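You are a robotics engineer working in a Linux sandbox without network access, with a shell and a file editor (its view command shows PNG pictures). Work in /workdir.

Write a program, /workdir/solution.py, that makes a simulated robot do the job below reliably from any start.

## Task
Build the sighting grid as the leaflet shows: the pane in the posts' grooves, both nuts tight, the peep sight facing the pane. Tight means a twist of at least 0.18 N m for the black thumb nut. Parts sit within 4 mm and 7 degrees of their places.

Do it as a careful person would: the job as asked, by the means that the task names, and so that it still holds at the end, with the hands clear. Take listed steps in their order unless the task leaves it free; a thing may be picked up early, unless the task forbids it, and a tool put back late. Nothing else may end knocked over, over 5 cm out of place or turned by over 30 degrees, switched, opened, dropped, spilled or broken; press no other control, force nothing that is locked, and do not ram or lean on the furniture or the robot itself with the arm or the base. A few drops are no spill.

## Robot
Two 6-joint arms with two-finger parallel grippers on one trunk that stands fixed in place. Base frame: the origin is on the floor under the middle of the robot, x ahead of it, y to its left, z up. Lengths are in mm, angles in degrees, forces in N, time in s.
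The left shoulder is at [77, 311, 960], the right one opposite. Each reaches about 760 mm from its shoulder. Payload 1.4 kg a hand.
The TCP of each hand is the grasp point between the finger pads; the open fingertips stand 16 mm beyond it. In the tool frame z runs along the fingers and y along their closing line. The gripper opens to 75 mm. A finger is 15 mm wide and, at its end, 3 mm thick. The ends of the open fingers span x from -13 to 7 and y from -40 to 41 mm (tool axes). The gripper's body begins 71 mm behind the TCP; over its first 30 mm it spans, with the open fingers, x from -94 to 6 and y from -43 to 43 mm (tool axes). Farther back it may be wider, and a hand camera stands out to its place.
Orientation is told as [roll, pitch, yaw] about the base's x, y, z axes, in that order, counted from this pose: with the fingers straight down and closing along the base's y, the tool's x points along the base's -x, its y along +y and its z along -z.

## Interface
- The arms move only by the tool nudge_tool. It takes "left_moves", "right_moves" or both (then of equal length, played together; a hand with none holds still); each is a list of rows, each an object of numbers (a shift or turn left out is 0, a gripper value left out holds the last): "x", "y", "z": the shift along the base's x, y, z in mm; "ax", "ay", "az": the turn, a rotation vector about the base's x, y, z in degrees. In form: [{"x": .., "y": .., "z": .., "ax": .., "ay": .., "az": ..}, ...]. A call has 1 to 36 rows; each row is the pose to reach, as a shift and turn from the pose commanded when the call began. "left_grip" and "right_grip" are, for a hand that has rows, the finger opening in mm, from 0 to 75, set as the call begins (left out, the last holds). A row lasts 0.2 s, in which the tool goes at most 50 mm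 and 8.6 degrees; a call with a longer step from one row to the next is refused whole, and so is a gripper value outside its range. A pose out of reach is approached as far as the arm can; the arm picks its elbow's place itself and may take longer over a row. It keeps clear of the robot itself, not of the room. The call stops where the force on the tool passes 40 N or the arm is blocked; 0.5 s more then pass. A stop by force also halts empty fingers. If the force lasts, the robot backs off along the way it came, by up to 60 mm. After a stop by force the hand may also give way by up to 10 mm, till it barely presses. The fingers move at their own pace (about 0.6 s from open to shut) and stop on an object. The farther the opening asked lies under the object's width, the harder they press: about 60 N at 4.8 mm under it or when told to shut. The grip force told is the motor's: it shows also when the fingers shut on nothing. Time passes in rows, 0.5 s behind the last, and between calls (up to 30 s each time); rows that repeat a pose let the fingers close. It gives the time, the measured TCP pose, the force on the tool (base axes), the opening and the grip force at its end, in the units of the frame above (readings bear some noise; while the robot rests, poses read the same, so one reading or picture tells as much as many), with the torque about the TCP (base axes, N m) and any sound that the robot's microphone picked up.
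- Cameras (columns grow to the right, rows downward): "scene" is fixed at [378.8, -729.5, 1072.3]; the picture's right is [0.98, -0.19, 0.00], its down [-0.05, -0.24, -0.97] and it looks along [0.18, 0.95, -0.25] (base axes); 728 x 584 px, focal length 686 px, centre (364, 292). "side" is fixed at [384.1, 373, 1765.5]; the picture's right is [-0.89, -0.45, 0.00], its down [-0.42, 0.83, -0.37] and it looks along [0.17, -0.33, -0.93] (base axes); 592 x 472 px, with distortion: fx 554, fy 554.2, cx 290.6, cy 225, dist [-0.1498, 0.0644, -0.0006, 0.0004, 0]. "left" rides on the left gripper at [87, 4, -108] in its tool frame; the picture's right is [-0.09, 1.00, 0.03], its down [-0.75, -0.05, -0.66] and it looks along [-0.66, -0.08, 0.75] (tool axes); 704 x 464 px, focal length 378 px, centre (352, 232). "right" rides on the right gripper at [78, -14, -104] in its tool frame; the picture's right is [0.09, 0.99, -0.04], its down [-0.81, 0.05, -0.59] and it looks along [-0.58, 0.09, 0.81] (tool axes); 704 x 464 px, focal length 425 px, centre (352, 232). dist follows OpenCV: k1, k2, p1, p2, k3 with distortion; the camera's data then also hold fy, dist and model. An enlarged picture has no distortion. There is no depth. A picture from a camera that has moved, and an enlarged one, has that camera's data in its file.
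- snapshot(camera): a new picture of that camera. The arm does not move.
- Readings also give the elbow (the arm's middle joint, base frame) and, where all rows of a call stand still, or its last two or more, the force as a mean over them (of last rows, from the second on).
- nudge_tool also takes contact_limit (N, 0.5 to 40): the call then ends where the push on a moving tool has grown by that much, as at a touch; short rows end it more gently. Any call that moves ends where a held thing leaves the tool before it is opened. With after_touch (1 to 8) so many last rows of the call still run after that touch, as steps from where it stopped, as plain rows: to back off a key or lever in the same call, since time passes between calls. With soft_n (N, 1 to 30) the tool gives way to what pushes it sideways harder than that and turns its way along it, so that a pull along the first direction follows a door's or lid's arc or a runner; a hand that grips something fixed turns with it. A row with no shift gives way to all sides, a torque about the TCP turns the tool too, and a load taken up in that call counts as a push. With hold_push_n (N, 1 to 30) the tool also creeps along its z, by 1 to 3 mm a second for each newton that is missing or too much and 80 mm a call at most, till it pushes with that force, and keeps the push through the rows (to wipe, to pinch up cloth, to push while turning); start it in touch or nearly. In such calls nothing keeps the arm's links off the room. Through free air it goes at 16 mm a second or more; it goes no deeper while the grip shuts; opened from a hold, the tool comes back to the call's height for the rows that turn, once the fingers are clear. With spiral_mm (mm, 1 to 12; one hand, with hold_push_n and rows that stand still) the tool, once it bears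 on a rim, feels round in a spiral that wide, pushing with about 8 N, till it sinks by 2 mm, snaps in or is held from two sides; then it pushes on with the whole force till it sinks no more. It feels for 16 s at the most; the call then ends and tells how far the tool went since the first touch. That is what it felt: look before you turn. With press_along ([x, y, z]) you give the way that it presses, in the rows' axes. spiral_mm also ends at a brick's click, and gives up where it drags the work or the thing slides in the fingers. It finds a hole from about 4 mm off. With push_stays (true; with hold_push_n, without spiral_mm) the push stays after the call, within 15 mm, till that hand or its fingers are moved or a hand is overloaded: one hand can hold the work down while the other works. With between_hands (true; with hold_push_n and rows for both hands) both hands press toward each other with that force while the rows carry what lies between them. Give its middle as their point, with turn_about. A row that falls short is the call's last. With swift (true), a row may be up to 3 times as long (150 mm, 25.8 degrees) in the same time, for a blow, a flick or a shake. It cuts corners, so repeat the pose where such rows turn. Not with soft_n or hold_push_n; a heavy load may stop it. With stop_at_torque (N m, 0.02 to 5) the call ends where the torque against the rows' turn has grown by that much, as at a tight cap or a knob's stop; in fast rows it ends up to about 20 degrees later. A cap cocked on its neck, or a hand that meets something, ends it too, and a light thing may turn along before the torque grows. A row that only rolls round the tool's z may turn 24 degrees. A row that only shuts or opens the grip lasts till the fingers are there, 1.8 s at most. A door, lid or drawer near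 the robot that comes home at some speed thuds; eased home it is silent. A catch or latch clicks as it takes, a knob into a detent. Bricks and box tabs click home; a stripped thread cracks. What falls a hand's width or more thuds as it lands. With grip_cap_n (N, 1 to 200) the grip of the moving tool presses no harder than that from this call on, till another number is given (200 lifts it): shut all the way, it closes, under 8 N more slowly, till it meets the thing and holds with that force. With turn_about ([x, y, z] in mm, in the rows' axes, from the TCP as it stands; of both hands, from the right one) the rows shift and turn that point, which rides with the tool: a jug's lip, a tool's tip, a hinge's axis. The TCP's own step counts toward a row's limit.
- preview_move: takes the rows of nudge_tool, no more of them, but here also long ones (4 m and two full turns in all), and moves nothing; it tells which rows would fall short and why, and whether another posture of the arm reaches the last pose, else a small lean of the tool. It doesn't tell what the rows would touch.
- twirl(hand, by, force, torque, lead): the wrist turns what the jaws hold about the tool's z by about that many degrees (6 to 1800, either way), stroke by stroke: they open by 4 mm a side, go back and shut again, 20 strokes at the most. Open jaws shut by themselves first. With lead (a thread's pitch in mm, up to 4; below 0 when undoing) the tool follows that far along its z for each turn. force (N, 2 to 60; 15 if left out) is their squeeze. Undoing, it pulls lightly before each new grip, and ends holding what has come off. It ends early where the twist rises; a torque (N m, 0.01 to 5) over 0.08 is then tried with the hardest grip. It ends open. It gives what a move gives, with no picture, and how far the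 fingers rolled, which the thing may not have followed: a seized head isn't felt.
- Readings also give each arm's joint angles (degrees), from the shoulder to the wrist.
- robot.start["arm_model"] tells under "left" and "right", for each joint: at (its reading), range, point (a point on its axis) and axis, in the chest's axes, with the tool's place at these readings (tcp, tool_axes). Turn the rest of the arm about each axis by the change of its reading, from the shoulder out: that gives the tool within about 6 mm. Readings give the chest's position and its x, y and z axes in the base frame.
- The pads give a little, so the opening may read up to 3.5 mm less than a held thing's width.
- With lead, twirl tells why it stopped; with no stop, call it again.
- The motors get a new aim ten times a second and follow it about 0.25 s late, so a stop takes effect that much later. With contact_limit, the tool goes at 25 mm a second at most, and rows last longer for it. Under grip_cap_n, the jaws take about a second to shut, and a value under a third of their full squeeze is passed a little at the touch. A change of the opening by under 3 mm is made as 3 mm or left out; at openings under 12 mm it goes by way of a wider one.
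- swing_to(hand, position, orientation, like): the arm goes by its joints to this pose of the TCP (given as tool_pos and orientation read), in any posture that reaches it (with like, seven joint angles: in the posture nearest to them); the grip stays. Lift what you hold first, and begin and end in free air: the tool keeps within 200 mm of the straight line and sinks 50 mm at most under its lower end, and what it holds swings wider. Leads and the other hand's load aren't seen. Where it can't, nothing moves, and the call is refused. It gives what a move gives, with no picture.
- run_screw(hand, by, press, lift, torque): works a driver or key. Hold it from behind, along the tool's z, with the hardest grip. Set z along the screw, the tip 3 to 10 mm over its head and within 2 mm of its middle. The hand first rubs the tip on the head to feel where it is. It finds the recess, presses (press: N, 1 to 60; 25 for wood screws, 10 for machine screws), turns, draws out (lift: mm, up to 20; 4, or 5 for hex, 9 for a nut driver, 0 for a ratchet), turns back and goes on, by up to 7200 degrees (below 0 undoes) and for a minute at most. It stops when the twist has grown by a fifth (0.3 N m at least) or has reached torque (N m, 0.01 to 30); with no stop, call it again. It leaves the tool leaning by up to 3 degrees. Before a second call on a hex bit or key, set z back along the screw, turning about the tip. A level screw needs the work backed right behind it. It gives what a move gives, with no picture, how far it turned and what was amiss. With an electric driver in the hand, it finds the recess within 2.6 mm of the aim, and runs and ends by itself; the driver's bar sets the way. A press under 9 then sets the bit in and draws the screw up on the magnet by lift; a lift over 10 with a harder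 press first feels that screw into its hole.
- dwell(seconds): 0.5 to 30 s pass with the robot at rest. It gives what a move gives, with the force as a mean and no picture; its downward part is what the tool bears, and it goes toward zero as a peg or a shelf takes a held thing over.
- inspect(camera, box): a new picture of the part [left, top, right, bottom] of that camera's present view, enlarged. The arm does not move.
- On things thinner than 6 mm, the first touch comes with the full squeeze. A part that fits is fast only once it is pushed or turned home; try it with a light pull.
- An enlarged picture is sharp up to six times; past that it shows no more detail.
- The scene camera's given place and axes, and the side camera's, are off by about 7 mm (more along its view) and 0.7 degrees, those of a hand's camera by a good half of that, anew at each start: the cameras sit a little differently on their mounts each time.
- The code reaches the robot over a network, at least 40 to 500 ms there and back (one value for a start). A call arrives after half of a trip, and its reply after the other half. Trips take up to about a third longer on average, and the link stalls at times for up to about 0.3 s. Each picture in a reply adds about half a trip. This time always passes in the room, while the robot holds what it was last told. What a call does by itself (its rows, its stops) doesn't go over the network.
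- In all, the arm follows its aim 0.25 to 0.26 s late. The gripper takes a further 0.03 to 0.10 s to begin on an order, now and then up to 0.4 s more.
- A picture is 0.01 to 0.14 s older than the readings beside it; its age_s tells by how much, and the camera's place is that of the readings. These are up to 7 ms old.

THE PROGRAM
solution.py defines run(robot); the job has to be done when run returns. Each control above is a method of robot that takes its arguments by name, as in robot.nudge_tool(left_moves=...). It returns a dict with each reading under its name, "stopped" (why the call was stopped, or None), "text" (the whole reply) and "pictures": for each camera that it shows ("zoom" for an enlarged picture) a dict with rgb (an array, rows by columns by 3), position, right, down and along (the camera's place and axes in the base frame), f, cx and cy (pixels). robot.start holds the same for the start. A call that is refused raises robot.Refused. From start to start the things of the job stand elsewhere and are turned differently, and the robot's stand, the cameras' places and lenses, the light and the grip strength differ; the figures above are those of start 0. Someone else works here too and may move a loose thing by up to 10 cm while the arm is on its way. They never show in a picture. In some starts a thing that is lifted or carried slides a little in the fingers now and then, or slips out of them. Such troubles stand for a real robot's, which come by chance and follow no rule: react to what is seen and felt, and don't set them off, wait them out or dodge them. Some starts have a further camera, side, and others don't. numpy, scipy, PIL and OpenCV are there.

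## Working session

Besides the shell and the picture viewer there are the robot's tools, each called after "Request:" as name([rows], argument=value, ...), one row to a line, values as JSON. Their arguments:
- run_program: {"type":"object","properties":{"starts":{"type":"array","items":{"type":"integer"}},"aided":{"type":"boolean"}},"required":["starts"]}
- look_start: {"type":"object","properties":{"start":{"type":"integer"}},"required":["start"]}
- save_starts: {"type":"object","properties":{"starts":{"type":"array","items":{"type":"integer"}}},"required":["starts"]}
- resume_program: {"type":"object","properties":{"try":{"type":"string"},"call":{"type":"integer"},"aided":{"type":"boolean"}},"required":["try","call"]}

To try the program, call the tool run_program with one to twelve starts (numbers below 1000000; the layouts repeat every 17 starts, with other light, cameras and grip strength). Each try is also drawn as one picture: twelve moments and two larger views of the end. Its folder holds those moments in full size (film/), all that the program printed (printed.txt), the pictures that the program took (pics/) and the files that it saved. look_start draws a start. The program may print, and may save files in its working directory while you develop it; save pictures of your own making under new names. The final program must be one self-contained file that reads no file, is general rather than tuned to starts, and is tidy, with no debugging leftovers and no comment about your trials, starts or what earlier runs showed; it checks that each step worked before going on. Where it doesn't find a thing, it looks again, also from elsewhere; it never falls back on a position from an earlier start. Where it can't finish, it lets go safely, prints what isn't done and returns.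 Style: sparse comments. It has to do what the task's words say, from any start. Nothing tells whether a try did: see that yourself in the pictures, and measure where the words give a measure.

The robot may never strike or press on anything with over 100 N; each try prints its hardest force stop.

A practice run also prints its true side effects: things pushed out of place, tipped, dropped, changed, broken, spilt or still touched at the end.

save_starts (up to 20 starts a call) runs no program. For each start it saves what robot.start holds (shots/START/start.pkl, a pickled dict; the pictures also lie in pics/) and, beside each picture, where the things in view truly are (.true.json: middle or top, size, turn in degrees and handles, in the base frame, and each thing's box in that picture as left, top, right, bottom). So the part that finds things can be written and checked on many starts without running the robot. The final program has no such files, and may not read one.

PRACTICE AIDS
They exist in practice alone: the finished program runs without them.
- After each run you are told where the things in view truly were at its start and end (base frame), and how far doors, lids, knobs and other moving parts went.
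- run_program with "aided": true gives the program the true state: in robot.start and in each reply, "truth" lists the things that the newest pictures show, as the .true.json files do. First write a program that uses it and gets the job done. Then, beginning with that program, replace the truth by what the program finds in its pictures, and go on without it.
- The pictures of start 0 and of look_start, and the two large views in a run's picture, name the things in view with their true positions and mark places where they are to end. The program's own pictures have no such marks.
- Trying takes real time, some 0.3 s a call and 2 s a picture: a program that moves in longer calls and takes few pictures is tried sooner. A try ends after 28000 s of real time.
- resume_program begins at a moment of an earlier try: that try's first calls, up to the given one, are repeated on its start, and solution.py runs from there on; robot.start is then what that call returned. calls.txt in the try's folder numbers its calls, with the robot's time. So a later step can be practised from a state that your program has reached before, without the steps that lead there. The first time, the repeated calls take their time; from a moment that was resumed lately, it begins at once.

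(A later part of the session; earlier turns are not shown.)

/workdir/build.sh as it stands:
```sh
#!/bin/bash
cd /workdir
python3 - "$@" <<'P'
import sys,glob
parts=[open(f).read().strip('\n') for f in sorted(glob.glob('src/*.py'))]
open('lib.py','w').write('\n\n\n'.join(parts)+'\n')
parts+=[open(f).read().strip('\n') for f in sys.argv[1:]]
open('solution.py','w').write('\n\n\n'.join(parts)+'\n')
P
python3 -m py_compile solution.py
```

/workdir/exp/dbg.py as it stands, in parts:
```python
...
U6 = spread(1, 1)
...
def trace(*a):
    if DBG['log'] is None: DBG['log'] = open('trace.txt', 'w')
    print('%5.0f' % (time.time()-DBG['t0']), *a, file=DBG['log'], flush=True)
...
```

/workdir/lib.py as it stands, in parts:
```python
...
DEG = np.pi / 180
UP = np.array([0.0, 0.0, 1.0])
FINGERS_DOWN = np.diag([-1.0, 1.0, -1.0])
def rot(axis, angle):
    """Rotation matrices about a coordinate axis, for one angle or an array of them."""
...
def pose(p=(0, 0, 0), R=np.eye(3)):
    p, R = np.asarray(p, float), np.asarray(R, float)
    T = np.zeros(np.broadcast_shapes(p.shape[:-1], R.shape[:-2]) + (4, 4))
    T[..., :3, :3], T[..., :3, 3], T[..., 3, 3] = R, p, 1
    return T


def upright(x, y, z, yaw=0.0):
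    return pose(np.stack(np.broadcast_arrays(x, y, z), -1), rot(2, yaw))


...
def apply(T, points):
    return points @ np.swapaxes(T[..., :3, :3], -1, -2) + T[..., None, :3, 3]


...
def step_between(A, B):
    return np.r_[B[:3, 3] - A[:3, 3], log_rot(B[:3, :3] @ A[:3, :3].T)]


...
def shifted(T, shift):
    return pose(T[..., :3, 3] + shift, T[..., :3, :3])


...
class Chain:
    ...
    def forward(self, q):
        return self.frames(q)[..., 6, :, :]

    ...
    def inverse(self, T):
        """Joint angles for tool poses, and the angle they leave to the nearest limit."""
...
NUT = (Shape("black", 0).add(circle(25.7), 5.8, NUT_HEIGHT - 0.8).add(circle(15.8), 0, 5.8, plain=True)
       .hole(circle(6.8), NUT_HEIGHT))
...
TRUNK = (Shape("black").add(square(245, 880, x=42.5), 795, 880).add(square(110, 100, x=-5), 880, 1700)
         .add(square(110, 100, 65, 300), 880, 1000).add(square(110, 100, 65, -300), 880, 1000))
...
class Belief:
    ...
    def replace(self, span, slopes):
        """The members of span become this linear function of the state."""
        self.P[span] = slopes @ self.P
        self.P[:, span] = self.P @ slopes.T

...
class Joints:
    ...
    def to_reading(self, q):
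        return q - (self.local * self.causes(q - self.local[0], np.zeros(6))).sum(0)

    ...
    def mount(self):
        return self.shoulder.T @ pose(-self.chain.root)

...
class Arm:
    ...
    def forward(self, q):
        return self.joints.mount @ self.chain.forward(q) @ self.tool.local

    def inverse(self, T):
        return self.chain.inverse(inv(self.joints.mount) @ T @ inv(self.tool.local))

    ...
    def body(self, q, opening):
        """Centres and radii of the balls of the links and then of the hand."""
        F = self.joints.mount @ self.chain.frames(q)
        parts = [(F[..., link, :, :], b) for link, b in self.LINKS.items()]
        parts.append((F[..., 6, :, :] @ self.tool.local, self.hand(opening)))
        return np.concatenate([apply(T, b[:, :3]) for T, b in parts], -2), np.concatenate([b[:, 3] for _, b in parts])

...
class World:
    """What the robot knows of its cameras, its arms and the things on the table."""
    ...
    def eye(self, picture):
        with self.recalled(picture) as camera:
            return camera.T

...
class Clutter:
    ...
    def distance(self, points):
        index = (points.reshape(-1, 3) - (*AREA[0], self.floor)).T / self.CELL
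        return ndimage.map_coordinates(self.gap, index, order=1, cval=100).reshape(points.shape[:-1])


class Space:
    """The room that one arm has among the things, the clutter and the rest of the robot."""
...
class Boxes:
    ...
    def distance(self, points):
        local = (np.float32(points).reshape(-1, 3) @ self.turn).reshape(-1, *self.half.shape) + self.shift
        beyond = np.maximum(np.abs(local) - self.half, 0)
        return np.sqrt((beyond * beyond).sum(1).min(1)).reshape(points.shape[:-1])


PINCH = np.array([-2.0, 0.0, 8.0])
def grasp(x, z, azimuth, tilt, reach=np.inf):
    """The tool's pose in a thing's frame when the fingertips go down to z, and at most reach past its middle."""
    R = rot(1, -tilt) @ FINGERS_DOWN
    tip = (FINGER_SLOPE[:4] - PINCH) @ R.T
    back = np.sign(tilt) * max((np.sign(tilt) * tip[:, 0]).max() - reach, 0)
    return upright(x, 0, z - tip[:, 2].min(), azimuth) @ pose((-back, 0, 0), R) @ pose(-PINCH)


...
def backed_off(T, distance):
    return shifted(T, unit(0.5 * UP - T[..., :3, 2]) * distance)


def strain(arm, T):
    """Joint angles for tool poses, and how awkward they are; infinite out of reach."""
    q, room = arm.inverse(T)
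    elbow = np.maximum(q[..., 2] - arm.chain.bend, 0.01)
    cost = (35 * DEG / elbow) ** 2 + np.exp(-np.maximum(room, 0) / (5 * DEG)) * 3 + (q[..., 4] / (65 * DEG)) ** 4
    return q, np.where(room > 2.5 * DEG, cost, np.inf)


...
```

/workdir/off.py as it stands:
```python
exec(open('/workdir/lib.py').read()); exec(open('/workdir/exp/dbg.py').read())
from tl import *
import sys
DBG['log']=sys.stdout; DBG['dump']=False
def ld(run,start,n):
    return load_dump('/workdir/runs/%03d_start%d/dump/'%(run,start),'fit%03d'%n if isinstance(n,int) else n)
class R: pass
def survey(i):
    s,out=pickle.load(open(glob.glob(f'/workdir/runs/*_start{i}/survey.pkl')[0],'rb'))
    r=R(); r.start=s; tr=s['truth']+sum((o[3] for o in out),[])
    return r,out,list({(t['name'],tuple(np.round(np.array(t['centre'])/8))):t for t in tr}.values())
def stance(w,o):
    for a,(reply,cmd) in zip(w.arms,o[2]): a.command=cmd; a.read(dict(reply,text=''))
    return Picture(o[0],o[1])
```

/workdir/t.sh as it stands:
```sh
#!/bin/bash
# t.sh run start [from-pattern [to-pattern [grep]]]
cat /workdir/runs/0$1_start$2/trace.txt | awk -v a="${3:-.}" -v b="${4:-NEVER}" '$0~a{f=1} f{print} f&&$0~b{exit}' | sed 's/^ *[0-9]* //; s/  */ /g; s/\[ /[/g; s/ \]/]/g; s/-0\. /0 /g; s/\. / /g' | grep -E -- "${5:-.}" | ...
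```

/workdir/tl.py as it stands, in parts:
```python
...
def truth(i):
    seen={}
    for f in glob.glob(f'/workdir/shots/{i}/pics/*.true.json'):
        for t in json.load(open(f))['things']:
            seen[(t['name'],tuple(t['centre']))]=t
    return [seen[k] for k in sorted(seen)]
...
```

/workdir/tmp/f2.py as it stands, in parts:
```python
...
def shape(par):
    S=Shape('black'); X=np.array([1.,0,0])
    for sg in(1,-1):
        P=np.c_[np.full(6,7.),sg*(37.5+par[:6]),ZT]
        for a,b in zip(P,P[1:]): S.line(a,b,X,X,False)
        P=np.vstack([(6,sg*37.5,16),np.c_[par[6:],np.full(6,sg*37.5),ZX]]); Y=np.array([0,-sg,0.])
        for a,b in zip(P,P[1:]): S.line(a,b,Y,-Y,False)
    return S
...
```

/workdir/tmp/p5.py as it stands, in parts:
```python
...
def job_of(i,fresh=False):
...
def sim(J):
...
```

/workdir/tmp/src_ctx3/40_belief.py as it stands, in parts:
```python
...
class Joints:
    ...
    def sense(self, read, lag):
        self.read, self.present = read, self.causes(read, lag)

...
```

View /workdir/tmp/a.png

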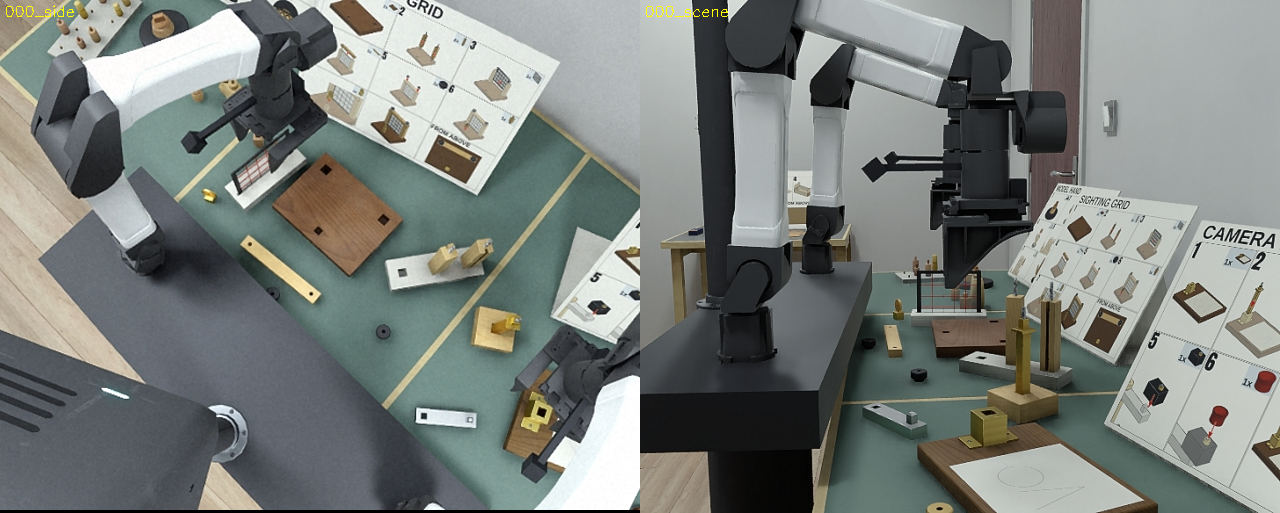

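```bash
cd /workdir && export OMP_NUM_THREADS=1 OPENBLAS_NUM_THREADS=1; cat > tmp/p8.py <<'E'
def explore(w,t,depth=3.5,leans=(0,),opening=46,lift=28,top=3,extra=()):
    ways=[(az,ti,le) for az in range(0,360,10) for ti in range(-60,76,5) for le in leans]
    Gs=np.array([grasp(0,depth,az*DEG,ti*DEG)@pose(PINCH,rot(0,le*DEG))@pose(-PINCH) for az,ti,le in ways]); ways=np.array(ways)
    Gs=shifted(Gs,np.outer(np.abs(np.sin(ways[:,2]*DEG))*opening/2*np.cos(ways[:,1]*DEG),UP))
    for a in w.arms:
        space=Space(w,a,[t,*extra],True); tool=pose(t.place)@Gs
        q,cost=strain(a,np.stack([tool, shifted(tool, lift * UP), backed_off(tool, 25), backed_off(tool, 50)], 1))
        ok=np.isfinite(cost).all(1); print(a.side,'reach',ok.sum())
        if not ok.any(): continue
        Q=q[ok].reshape(-1,6); c,r=a.body(Q,opening); c=c[:,4:]; r=r[4:]
        hand=a.hand(opening); asr=apply(a.chain.forward(Q+a.joints.read-a.q),hand[:,:3])
        B=(space.boxes.distance(c)-r)
        G=np.array([B.min(1),(c[...,2]-space.floor-r).min(1)+3,(space.trunk.distance(asr)-hand[:,3]).min(1)-6]).reshape(3,-1,4)
        for j in np.argsort(-G[[0,2]].min((0,2))+100*(G[1].min(1)<4))[:top]: print('  ',ways[ok][j],G[0,j].round(),G[2,j].round(),'ball',B.reshape(-1,4,B.shape[1])[j].argmin(1)-14,(q[ok][j,0]/DEG).round(),cost[ok][j].max().round(1))
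E
(cat tmp/p5.py tmp/p8.py; cat <<'E'
J=job_of(3); w=J.world; print(sim(J)); t=[p for p in J.parts if p.shape is NUT and not p.seat][0]
for a in w.arms: print(a.joints.mount[:3,3],(a.joints.read-a.q)/DEG,a.camera.local[:3,3])
explore(w,t); explore(w,t,leans=(-20,-10,10,20),opening=38); explore(w,t,leans=(-30,30),opening=38)
E
) | python3 -
```

```text
post 0.4l35 post 0.2l45 pane 0.3l30 rail 2.7l10L nut 0.4l45 Sl0/235 ***the part that goes on stud 2 is not within reach
[12.2   5.27 -2.48] [-0.46 -0.29 -0.3  -1.3  -3.41 -2.69] [ 81.04   8.75 -98.1 ]
[19.05 -3.06  0.24] [ 0.23 -1.02 -0.12  0.43  0.63 -1.33] [ 80.4   -0.37 -96.39]
left reach 522
   [320 -40   0] [-9. -2.  4.  3.] [ -8. -10.  -1.  -3.] ball [50 28 50 23] [-52.  55.  98.  66.   8.  -9.] 0.5
   [310 -40   0] [-4. -6. -1. -1.] [-12. -12.  -8.  -7.] ball [40 38 29 23] [-56.  56.  97.  67.   4.  -4.] 0.6
   [320 -35   0] [-3. -4.  2.  1.] [-12. -11.  -3.  -4.] ball [50 38 28 23] [-52.  51. 103.  61.   7. -10.] 0.3
right reach 461
   [350 -35   0] [-8.  3.  9. -1.] [-8. -5.  6.  7.] ball [50 27 -2 -2] [ 58.  69.  63.  64. -33.  63.] 0.9
   [340 -35   0] [-8.  0. 10.  6.] [-8. -8.  2.  2.] ball [50 28 27 -2] [ 57.  62.  77.  51. -35.  74.] 0.4
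   [330 -35   0] [-7. -2.  6.  6.] [-9. -8. -2. -2.] ball [50 28 28 23] [ 57.  56.  89.  38. -36.  86.] 0.3
left reach 2015
   [320 -35  10] [-8. -2.  5.  8.] [-6. -8.  1.  2.] ball [50 27 27 23] [-47.  49. 105.  59.  14.  -6.] 0.2
   [ 60 -25 -20] [-1. -2. -2.  4.] [-6. -8. -3. -1.] ball [15  3  3  0] [-30.  32. 135.  36.  24. -81.] 0.1
   [310 -35  10] [-1. -2.  2.  5.] [-4. -8. -2. -1.] ball [50 27 27 23] [-51.  51. 103.  61.  11.  -1.] 0.3
right reach 1636
   [  0 -35 -10] [-6.  5.  7. -1.] [-7. -4.  7.  9.] ball [46 27 -2 -2] [ 58.  66.  68.  58. -36.  57.] 0.6
   [350 -35 -10] [-3.  2. 12.  9.] [-8. -5.  4.  5.] ball [49 27 27 -2] [ 57.  59.  82.  44. -37.  68.] 0.4
   [ 10 -30 -10] [-3.  1. 11. 13.] [-8. -8.  2.  7.] ball [77  3  3 -2] [ 60.  69.  60.  65. -30.  49.] 1.0
left reach 881
   [250  45  30] [ 1. -2.  4.  7.] [-7. -8. -4.  6.] ball [77 26 25 -2] [-34.  33. 129.  47.  46. 102.] 0.7
   [260  35  30] [-0. -2.  0.  9.] [-8. -8. -7.  2.] ball [32 26 25 25] [-36.  27. 134.  37.  42.  80.] 0.3
   [260  45  30] [ 1. -2.  2. 11.] [-8. -8. -5.  2.] ball [32 26 30 25] [-31.  29. 136.  38.  49.  91.] 0.4
right reach 682
   [100  30 -30] [-1. -2. -1.  9.] [-8. -8. -8.  2.] ball [10  3  2  2] [ 63.  54.  81.  43. -42. -45.] 0.5
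   [100  35 -30] [-0. -2.  0.  9.] [-8. -8. -7.  2.] ball [9 3 2 2] [ 62.  51.  87.  36. -45. -46.] 0.5
   [100  40 -30] [-0. -2.  1. 10.] [-8. -8. -6.  3.] ball [9 3 7 2] [ 60.  49.  92.  29. -49. -47.] 0.5
```

```bash
cd /workdir && grep -h -i "out of reach" runs/*/trace.txt | cut -c1-400 | head -3; cat > exp/e19.py <<'E'
def run(robot):
    w = World(robot); out = []
    for a, ways in zip(w.arms, ([(320,-35,0),(0,-35,0),(60,-25,-20),(250,45,30),(310,-35,10),(270,0,30),(270,0,0)], [(0,-35,0),(0,-45,0),(100,35,-30),(30,-30,-15),(90,0,-20),(90,0,0),(150,0,0)])):
        for az, ti, le in ways:
            G = grasp(0, 6, az*DEG, ti*DEG)@pose(PINCH, rot(0, le*DEG))@pose(-PINCH)
            xs = np.arange(300, 130, -1.); T = upright(xs, 119, 744)@G; hand = a.hand(75)
            D = Boxes([(np.eye(4), *b) for b in TRUNK.boxes]).distance(apply(T, hand[:, :3]))-hand[:, 3]; k = max((D.min(1) < 0).argmax(), 24)
            T = [shifted(T[0], 80*UP), *T[k-24:k+40:2]]; o = a.chain.forward(a.command)
            rows = [dict(zip(("x", "y", "z", "ax", "ay", "az"), (step_between(o, t)/U6).tolist())) for t in T]
            r = robot.preview_move(**{a.side+'_moves': rows})
            trace(a.side, az, ti, le, 'model touches at row 14, x', xs[k], 'ball', D[k].argmin(), 'room', a.chain.inverse(np.array(T))[1].min().round(2), r['text'][:420])
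E
./build.sh exp/dbg.py exp/e19.py; export OMP_NUM_THREADS=1 OPENBLAS_NUM_THREADS=1; (cat tmp/p5.py; cat <<'E'
for s in (4,8,9,10,11,13,15,16):
    w,J=ld(36,s,'step9'); print(s,[(a.joints.mount[:3,3].round(),(a.forward(a.inverse(pose((200,100*a.chain.sense[0]*-1,760),FINGERS_DOWN))[0])[:3,3]-a.chain.forward(a.joints.to_reading(a.inverse(pose((200,-100*a.chain.sense[0],760),FINGERS_DOWN))[0]))[:3,3]).round()) for a in w.arms])
E
) | python3 -
```

```text
  421 ANCHOR None ['right hand out of reach, approached as far as the arm can: row 1 (row 1: joint 6 at its end (1 is at the shoulder); short by 6.0 mm and 8.0 degrees)']
  301 SETBACK the part that goes on the posts is out of reach
  336 SETBACK the part that goes on the posts is out of reach
4 [(array([23.,  3., -1.]), array([ 2., 11.,  2.])), (array([17.,  8.,  1.]), array([1., 3., 2.]))]
8 [(array([ 9., 10., -1.]), array([ -4., -11.,   1.])), (array([22., -4.,  1.]), array([ 4., -8.,  1.]))]
9 [(array([11.,  3.,  2.]), array([-5.,  5.,  3.])), (array([27.,  3., -2.]), array([ -2., -19.,   0.]))]
10 [(array([ 4., -1.,  3.]), array([ 1., -3., -0.])), (array([16., -2., -1.]), array([2., 1., 2.]))]
11 [(array([11., -3.,  1.]), array([ 6., -2.,  2.])), (array([24., -7., -3.]), array([ 3., -4., -0.]))]
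13 [(array([-9.,  0.,  2.]), array([-8., -2.,  2.])), (array([10., -6., -4.]), array([-2., -8.,  0.]))]
15 [(array([11.,  8., -2.]), array([ 4.,  5., -1.])), (array([29., 11., -1.]), array([ 6., -0., -3.]))]
16 [(array([13., -6.,  2.]), array([ 4., -1.,  1.])), (array([32., -7., -6.]), array([  1., -16.,  -3.]))]
```

Request:
run_program(starts=[3], aided=true)

```text
start 3: the program ran to its end; ended at 5 s after 14 calls; force stops 0; side effects: none; picture: runs/037_start3/film.png
truly, at the start (base frame, mm): grid frame base middle [370.0, 143.0, 757.0], turned -89.0 degrees; grooved post middle [469.0, -97.0, 828.0], turned -126.0 degrees; grooved post middle [419.0, -60.0, 828.0], turned 66.0 degrees; grid pane middle [330.0, 298.0, 804.0], turned 176.0 degrees; top rail middle [218.0, 142.0, 753.0], turned -85.0 degrees; sight stem middle [369.0, 355.0, 772.0], turned 40.0 degrees; peep sight middle [223.0, 341.0, 768.0], turned 115.0 degrees; black thumb nut middle [175.0, 119.0, 754.0], turned 167.0 degrees; black thumb nut middle [267.0, -72.0, 754.0], turned 112.0 degrees; brass column middle [409.0, -214.0, 823.0], turned -58.0 degrees; pane holder middle [330.0, 296.0, 758.0], turned 86.0 degrees; prism arm middle [233.0, -255.0, 760.0], turned -51.0 degrees; column holder middle [409.0, -214.0, 760.0], turned -58.0 degrees; lucida board middle [380.0, -442.0, 774.0], turned -68.0 degrees; wooden palm middle [402.0, 452.0, 793.0], turned -91.0 degrees; thick thumb middle [355.0, 527.0, 774.0], turned -102.0 degrees
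truly, at the end (base frame, mm): grid frame base middle [370.0, 143.0, 757.0], turned -89.0 degrees; grooved post middle [469.0, -97.0, 828.0], turned -126.0 degrees; grooved post middle [419.0, -60.0, 828.0], turned 66.0 degrees; grid pane middle [330.0, 298.0, 804.0], turned 176.0 degrees; top rail middle [218.0, 142.0, 753.0], turned -85.0 degrees; sight stem middle [369.0, 355.0, 772.0], turned 40.0 degrees; peep sight middle [223.0, 341.0, 768.0], turned 115.0 degrees; black thumb nut middle [175.0, 119.0, 754.0], turned 167.0 degrees; black thumb nut middle [267.0, -72.0, 754.0], turned 112.0 degrees; brass column middle [409.0, -214.0, 823.0], turned -58.0 degrees; pane holder middle [330.0, 296.0, 758.0], turned 86.0 degrees; prism arm middle [233.0, -255.0, 760.0], turned -51.0 degrees; column holder middle [409.0, -214.0, 760.0], turned -58.0 degrees; lucida board middle [380.0, -442.0, 774.0], turned -68.0 degrees; wooden palm middle [402.0, 452.0, 793.0], turned -91.0 degrees; thick thumb middle [355.0, 527.0, 774.0], turned -102.0 degrees
```

```bash
cd /workdir && cut -c7-480 runs/037*/trace.txt
```

```text
left 320 -35 0 model touches at row 14, x 184.0 ball 39 room -0.05 left hand would fall short: row 1, 15, 16, 17, 18, 19, 20, 21, 22, 23, 24, 25, 26, 27, 28, 29, 30, 31, 32, 33 (row 1: joint 4 at its end (1 is at the shoulder); short by 12.0 mm and 4.0 degrees; no clear posture reaches the last pose from here)
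left 0 -35 0 model touches at row 14, x 149.0 ball 16 room 0.07 left hand would fall short: row 16, 17, 18, 19, 20, 21, 22, 23 (row 16: the arm would meet the robot's body; short by 5.0 mm and 0.0 degrees; no clear posture reaches the last pose from here; it does with the tool turned by [0.0, 30.0, 0.0] degrees about the base axes)
left 60 -25 -20 model touches at row 14, x 190.0 ball 15 room 0.31 left hand would fall short: row 15, 16, 17, 18, 19, 20, 21, 22, 23, 24, 25, 26, 27, 28, 29, 30, 31, 32, 33 (row 15: the arm would meet the robot's body; short by 3.0 mm and 0.0 degrees; no clear posture reaches the last pose from here)
left 250 45 30 model touches at row 14, x 189.0 ball 32 room 0.03 left hand would fall short: row 14, 15, 16, 17, 18, 19, 20, 21, 22, 23, 24, 25, 26, 27, 28, 29, 30, 31, 32, 33 (row 14: the arm would meet the robot's body; short by 4.0 mm and 0.0 degrees; no clear posture reaches the last pose from here)
left 310 -35 10 model touches at row 14, x 186.0 ball 39 room -0.08 left hand would fall short: row 1, 15, 16, 17, 18, 19, 20, 21, 22, 23, 24, 25, 26, 27, 28, 29, 30, 31, 32, 33 (row 1: joint 4 at its end (1 is at the shoulder); short by 17.0 mm and 6.0 degrees; no clear posture reaches the last pose from here)
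left 270 0 30 model touches at row 14, x 194.0 ball 38 room 0.17 left hand would fall short: row 16, 17, 18, 19, 20, 21, 22, 23, 24, 25, 26, 27, 28, 29, 30, 31, 32, 33 (row 16: the arm would meet the robot's body; short by 5.0 mm and 0.0 degrees; no clear posture reaches the last pose from here)
left 270 0 0 model touches at row 14, x 233.0 ball 46 room 0.66 left hand would fall short: row 19, 20, 21, 22, 23, 24, 25, 26, 27, 28, 29, 30, 31, 32, 33 (row 19: the arm would meet the robot's body; short by 4.0 mm and 0.0 degrees; no clear posture reaches the last pose from here)
right 0 -35 0 model touches at row 14, x 149.0 ball 16 room -0.71 right hand would fall short: row 1, 2, 16, 17, 18, 19, 20, 21, 22, 23 (row 1: joint 4 at its end (1 is at the shoulder); short by 128.0 mm and 11.0 degrees; no clear posture reaches the last pose from here)
right 0 -45 0 model touches at row 14, x 138.0 ball 17 room -0.89 right hand would fall short: row 1, 2, 15, 16, 17 (row 1: joint 4 at its end (1 is at the shoulder); short by 174.0 mm and 18.0 degrees; no clear posture reaches the last pose from here; it does with the tool turned by [8.0, 11.0, -7.0] degrees about the base axes)
right 100 35 -30 model touches at row 14, x 193.0 ball 9 room 0.08 right hand would fall short: row 14, 15, 16, 17, 18, 19, 20, 21, 22, 23, 24, 25, 26, 27, 28, 29, 30, 31, 32, 33 (row 14: the arm would meet the robot's body; short by 3.0 mm and 0.0 degrees; no clear posture reaches the last pose from here)
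right 30 -30 -15 model touches at row 14, x 173.0 ball 15 room -0.8 right hand would fall short: row 1, 2, 16, 17, 18, 19, 20, 21, 22, 23, 24, 25, 26, 27, 28, 29, 30, 31, 32, 33 (row 1: joint 4 at its end (1 is at the shoulder); short by 122.0 mm and 12.0 degrees; no clear posture reaches the last pose from here)
right 90 0 -20 model touches at row 14, x 202.0 ball 18 room -0.53 right hand would fall short: row 1, 2, 3, 4, 5, 6, 7, 8, 9, 10, 11, 12, 13, 14, 15, 16, 17, 18, 19, 20, 21, 22, 23, 24, 25, 26, 27, 28, 29, 30, 31, 32, 33 (row 1: joint 4 at its end (1 is at the shoulder); short by 63.0 mm and 13.0 degrees; no clear posture reaches the last pose from here)
right 90 0 0 model touches at row 14, x 233.0 ball 50 room -0.11 right hand would fall short: row 1, 2, 3, 4, 5, 6, 7, 8, 9, 10, 11, 12, 13, 14, 15, 16, 17, 18, 19, 20, 21, 22, 23, 24, 25, 26, 27, 28, 29, 30, 31, 32, 33 (row 1: the arm would meet the other arm; short by 63.0 mm and 13.0 degrees; no clear posture reaches the last pose from here)
right 150 0 0 model touches at row 14, x 276.0 ball 50 room 0.32 right hand would fall short: row 1, 2, 3, 4, 5, 6, 7, 8, 9, 10, 11, 12, 13, 14, 15, 16, 17, 18, 19, 20, 21, 22, 23, 24, 25, 26, 27, 28, 29, 30, 31, 32, 33 (row 1: the arm would meet the other arm; short by 53.0 mm and 19.0 degrees; no clear posture reaches the last pose from here)
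```

```bash
cd /workdir && export OMP_NUM_THREADS=1 OPENBLAS_NUM_THREADS=1; sed -i 's/asr=apply(a.chain.forward(Q+a.joints.read-a.q)/asr=apply(a.chain.forward(Q+a.joints.to_reading(Q.mean(0))-Q.mean(0))/' tmp/p8.py; (cat tmp/p5.py tmp/p8.py; cat <<'E'
J=job_of(3); w=J.world; sim(J); t=[p for p in J.parts if p.shape is NUT and not p.seat][0]
explore(w,t,depth=8,lift=10,opening=42,top=4); explore(w,t,depth=8,lift=10,opening=42,leans=(-9,9)); print(TRUNK.boxes)
E
) | python3 -
```

```text
left reach 523
   [320 -40   0] [-6. -0.  3.  4.] [-3. -5. -1. -0.] ball [50 38 27 23] [-52.  55.  98.  67.   8.  -9.] 0.6
   [330 -35   0] [-3.  3.  4.  7.] [-7. -2.  1.  3.] ball [50 38 27 23] [-48.  49. 105.  60.  11. -15.] 0.3
   [320 -35   0] [ 0. -2.  1.  2.] [-6. -7. -3. -2.] ball [39 38 28 23] [-52.  50. 103.  61.   7. -10.] 0.3
   [340 -35   0] [-4.  6.  8. 11.] [-7.  3.  6.  7.] ball [50 50 27 23] [-45.  47. 108.  57.  14. -21.] 0.2
right reach 458
   [  0 -30   0] [-0. 10. 13. 17.] [-3.  4.  5. 10.] ball [77 77  3  0] [ 60.  72.  53.  72. -27.  56.] 2.4
   [350 -30   0] [-0.  9. 10. 13.] [-3.  2.  2.  7.] ball [77 29 26 23] [ 59.  65.  67.  61. -29.  66.] 0.6
   [340 -30   0] [-0.  6.  6.  8.] [-3. -1. -1.  3.] ball [77 38 27 23] [ 59.  59.  79.  49. -30.  77.] 0.4
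   [330 -35   0] [-3.  3.  4.  7.] [-2. -3. -3.  0.] ball [50 38 27 23] [ 57.  55.  90.  38. -36.  86.] 0.3
left reach 1035
   [320 -35   9] [-4.  1.  1.  7.] [-1. -4. -2.  2.] ball [50 29 26 23] [-48.  49. 105.  60.  14.  -7.] 0.3
   [330 -40  -9] [-5.  1.  4.  5.] [-4. -4. -0.  0.] ball [50 38 27 23] [-52.  55.  97.  68.   6. -17.] 0.7
   [330 -35  -9] [ 2. -1.  2.  3.] [-5. -5. -2. -1.] ball [39 38 28 23] [-53.  50. 102.  63.   5. -19.] 0.4
right reach 886
   [350 -35  -9] [1. 9. 9. 9.] [-1.  2.  2.  6.] ball [49 29 26 -2] [ 57.  60.  80.  46. -37.  68.] 0.4
   [ 10 -30  -9] [ 2.  8.  9. 15.] [-2. -0.  1.  9.] ball [77  5  0  0] [ 60.  69.  58.  67. -30.  49.] 1.3
   [340 -35  -9] [2. 4. 5. 7.] [-2. -2. -2.  1.] ball [77 38 27 23] [ 57.  54.  92.  33. -37.  80.] 0.3
[(array([ -80., -440.,  795.]), array([165., 440., 880.])), (array([-60., -50., 880.]), array([  50.,   50., 1700.])), (array([ 10., 250., 880.]), array([ 120.,  350., 1000.])), (array([  10., -350.,  880.]), array([ 120., -250., 1000.]))]
```

```bash
cd /workdir && python3 - <<'E'
from tl import *
import numpy as np
for i in (3,20,37,170003,0,17,34,51,68,85,102,170000,170017,170034,170051):
    tr=truth(i); tr=tr.values() if isinstance(tr,dict) else tr
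    print(i,' '.join('%s%s/%d'%(t['name'][-4:],[int(v) for v in t['centre'][:3 if 'base' in t['name'] else 2]],t['yaw']) for t in tr if t['name'] in ('black thumb nut','grid frame base','grid pane','top rail','sight stem','peep sight','grooved post')).replace(', ',','))
E
```

```text
3  nut[175,119]/167  nut[267,-72]/112 base[370,143,757]/-89 pane[330,298]/176 post[419,-60]/66 post[469,-97]/-126 ight[223,341]/115 stem[369,355]/40 rail[218,142]/-85
20  nut[175,119]/167  nut[267,-72]/112 base[370,143,755]/-89 pane[330,298]/176 post[419,-60]/66 post[469,-97]/-126 ight[223,341]/115 stem[369,355]/40 rail[218,142]/-85
37  nut[175,119]/167  nut[267,-72]/112 base[370,143,758]/-89 pane[330,298]/176 post[419,-60]/66 post[469,-97]/-126 ight[223,341]/115 stem[369,355]/40 rail[218,142]/-85
170003  nut[175,119]/167  nut[267,-72]/112 base[370,143,757]/-89 pane[330,298]/176 post[419,-60]/66 post[469,-97]/-126 ight[223,341]/115 stem[369,355]/40 rail[218,142]/-85
0  nut[438,-181]/132  nut[519,-119]/-179 base[639,56,750]/-96 pane[671,230]/169 post[644,-119]/-94 post[706,-121]/-169 ight[464,234]/82 stem[590,362]/-43 rail[470,10]/-90
17  nut[438,-181]/132  nut[519,-119]/-179 base[639,56,750]/-96 pane[671,230]/169 post[644,-119]/-94 post[706,-121]/-169 ight[464,234]/82 stem[590,362]/-43 rail[470,10]/-90
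34  nut[334,-89]/87  nut[436,-102]/136 base[644,-64,759]/-141 pane[789,36]/124 post[524,-191]/-139 post[567,-236]/146 ight[646,186]/37 stem[826,187]/-88 rail[493,23]/-135
51  nut[338,-178]/132  nut[419,-115]/-179 base[539,59,749]/-96 pane[571,233]/169 post[544,-116]/-94 post[606,-118]/-169 ight[364,237]/82 stem[490,365]/-43 rail[371,13]/-90
68  nut[438,-181]/132  nut[519,-119]/-179 base[639,56,758]/-96 pane[671,230]/169 post[644,-119]/-94 post[706,-121]/-169 ight[464,234]/82 stem[590,362]/-43 rail[470,10]/-90
85  nut[338,-178]/132  nut[419,-115]/-179 base[539,59,744]/-96 pane[571,233]/169 post[544,-116]/-94 post[606,-118]/-169 ight[364,237]/82 stem[490,365]/-43 rail[371,13]/-90
102  nut[438,-181]/132  nut[519,-119]/-179 base[639,56,757]/-96 pane[671,229]/169 post[644,-119]/-94 post[706,-121]/-169 ight[464,234]/82 stem[590,362]/-43 rail[470,10]/-90
170000  nut[438,-181]/132  nut[519,-119]/-179 base[639,56,755]/-96 pane[671,230]/169 post[644,-119]/-94 post[706,-121]/-169 ight[464,234]/82 stem[590,362]/-43 rail[470,10]/-90
170017  nut[338,-178]/132  nut[419,-115]/-179 base[539,59,747]/-96 pane[571,233]/169 post[544,-116]/-94 post[606,-118]/-169 ight[364,237]/82 stem[491,365]/-43 rail[371,13]/-90
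170034  nut[338,-178]/132  nut[419,-115]/-179 base[539,59,744]/-96 pane[571,233]/169 post[544,-116]/-94 post[606,-118]/-169 ight[364,237]/82 stem[491,365]/-43 rail[371,13]/-90
170051  nut[438,-181]/132  nut[519,-119]/-179 base[639,56,754]/-96 pane[671,229]/169 post[644,-119]/-94 post[706,-121]/-169 ight[464,234]/82 stem[590,362]/-43 rail[470,10]/-90
```

```bash
cd /workdir && for r in 33:1 33:2 33:5 33:6 33:7 33:12 33:14 36:4 36:8 36:9 36:10 36:11 36:13 36:15 36:16; do echo -n "$r: "; ./t.sh ${r%:*} ${r#*:} | awk '/^=====/{n=$2; s=0} /^ load 0.5/{a=$3} /^ load [49]/{if($3>a+0.02) printf "%s(%s %s>%s) ", n,$2,$3,a} /^ seen/{s++; if(s>1) printf "%s:retry ",n} /left the tool/{printf "%s:LEFT ",n} /^TEXT/&&!/torque grew/{printf "%s:%s ",n,substr($0,7,60)}'; echo; done; grep -h 'in hand' runs/036*/trace.txt | sed 's/.*\[//; s/\].*//' | awk '{m=0; for(i=1;i<=6;i++) if($i>4||$i<-4) m=1; if(m) print}'
```

```text
33:1: nut(4 0.49>0.41) 
33:2: pane(4 0.47>0.35) pane(9 0.46>0.35) 
33:5: 
33:6: screw:LEFT screw:'stopped in row 26 (left hand): the held thing left the tool screw:LEFT screw:LEFT screw:LEFT screw:'stopped in row 2 (left hand): the held thing left the tool; screw:LEFT screw:LEFT 
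33:7: post(4 0.47>0.26) post(9 0.47>0.26) 
33:12: screw:"right hand out of reach, approached as far as the arm can:  screw:"right hand out of reach, approached as far as the arm can:  
33:14: pane(9 0.43>0.26) 
36:4: 
36:8: nut:"left hand out of reach, approached as far as the arm can: r peep(4 0.49>0.16) 
36:9: 
36:10: peep(4 0.51>0.45) peep(4 0.44>0.38) peep(9 0.44>0.38) 
36:11: stem(9 0.43>0.4) peep(4 0.51>0.14) peep:retry 
36:13: nut:"left hand out of reach, approached as far as the arm can: r 
36:15: post(4 0.47>0.06) post(9 0.46>0.06) 
36:16: 
```

```bash
cd /workdir; wc -l src/*.py; cat build.sh; ls exp runs | tail -80
```

```text
   111 src/10_geom.py
    60 src/15_kin.py
   106 src/20_shapes.py
    67 src/25_parts.py
   171 src/30_vision.py
   189 src/40_belief.py
   227 src/50_arm.py
   175 src/60_world.py
   217 src/65_search.py
   146 src/70_plan.py
    84 src/75_seats.py
    84 src/78_choice.py
   260 src/80_work.py
   100 src/85_screw.py
   184 src/90_job.py
  2181 total
#!/bin/bash
cd /workdir
python3 - "$@" <<'P'
import sys,glob
parts=[open(f).read().strip('\n') for f in sorted(glob.glob('src/*.py'))]
open('lib.py','w').write('\n\n\n'.join(parts)+'\n')
parts+=[open(f).read().strip('\n') for f in sys.argv[1:]]
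open('solution.py','w').write('\n\n\n'.join(parts)+'\n')
P
python3 -m py_compile solution.py
e18.py
e19.py
e2.py
e3.py
e4.py
e5.py
e6.py
e7.py
e8.py
e9.py
raw.py

runs:
002_start4
003_start5
007_start1
008_start1
008_start13
009_start3
010_start13
011_start13
012_start13
013_start13
014_start13
015_start13
016_start13
017_start13
018_start1
018_start13
019_start13
020_start1
021_start1
022_start13
023_start1
024_start1
025_start1
026_start1
027_start1
028_start1
029_start1
030_start0
030_start1
030_start10
030_start11
030_start2
030_start3
030_start4
030_start5
030_start6
030_start7
030_start8
030_start9
031_start12
031_start13
031_start14
031_start15
031_start16
032_start1
032_start12
032_start2
032_start8
033_start1
033_start12
033_start14
033_start2
033_start4
033_start5
033_start6
033_start7
034_start1
035_start5
036_start10
036_start11
036_start13
036_start15
036_start16
036_start4
036_start8
036_start9
037_start3
```

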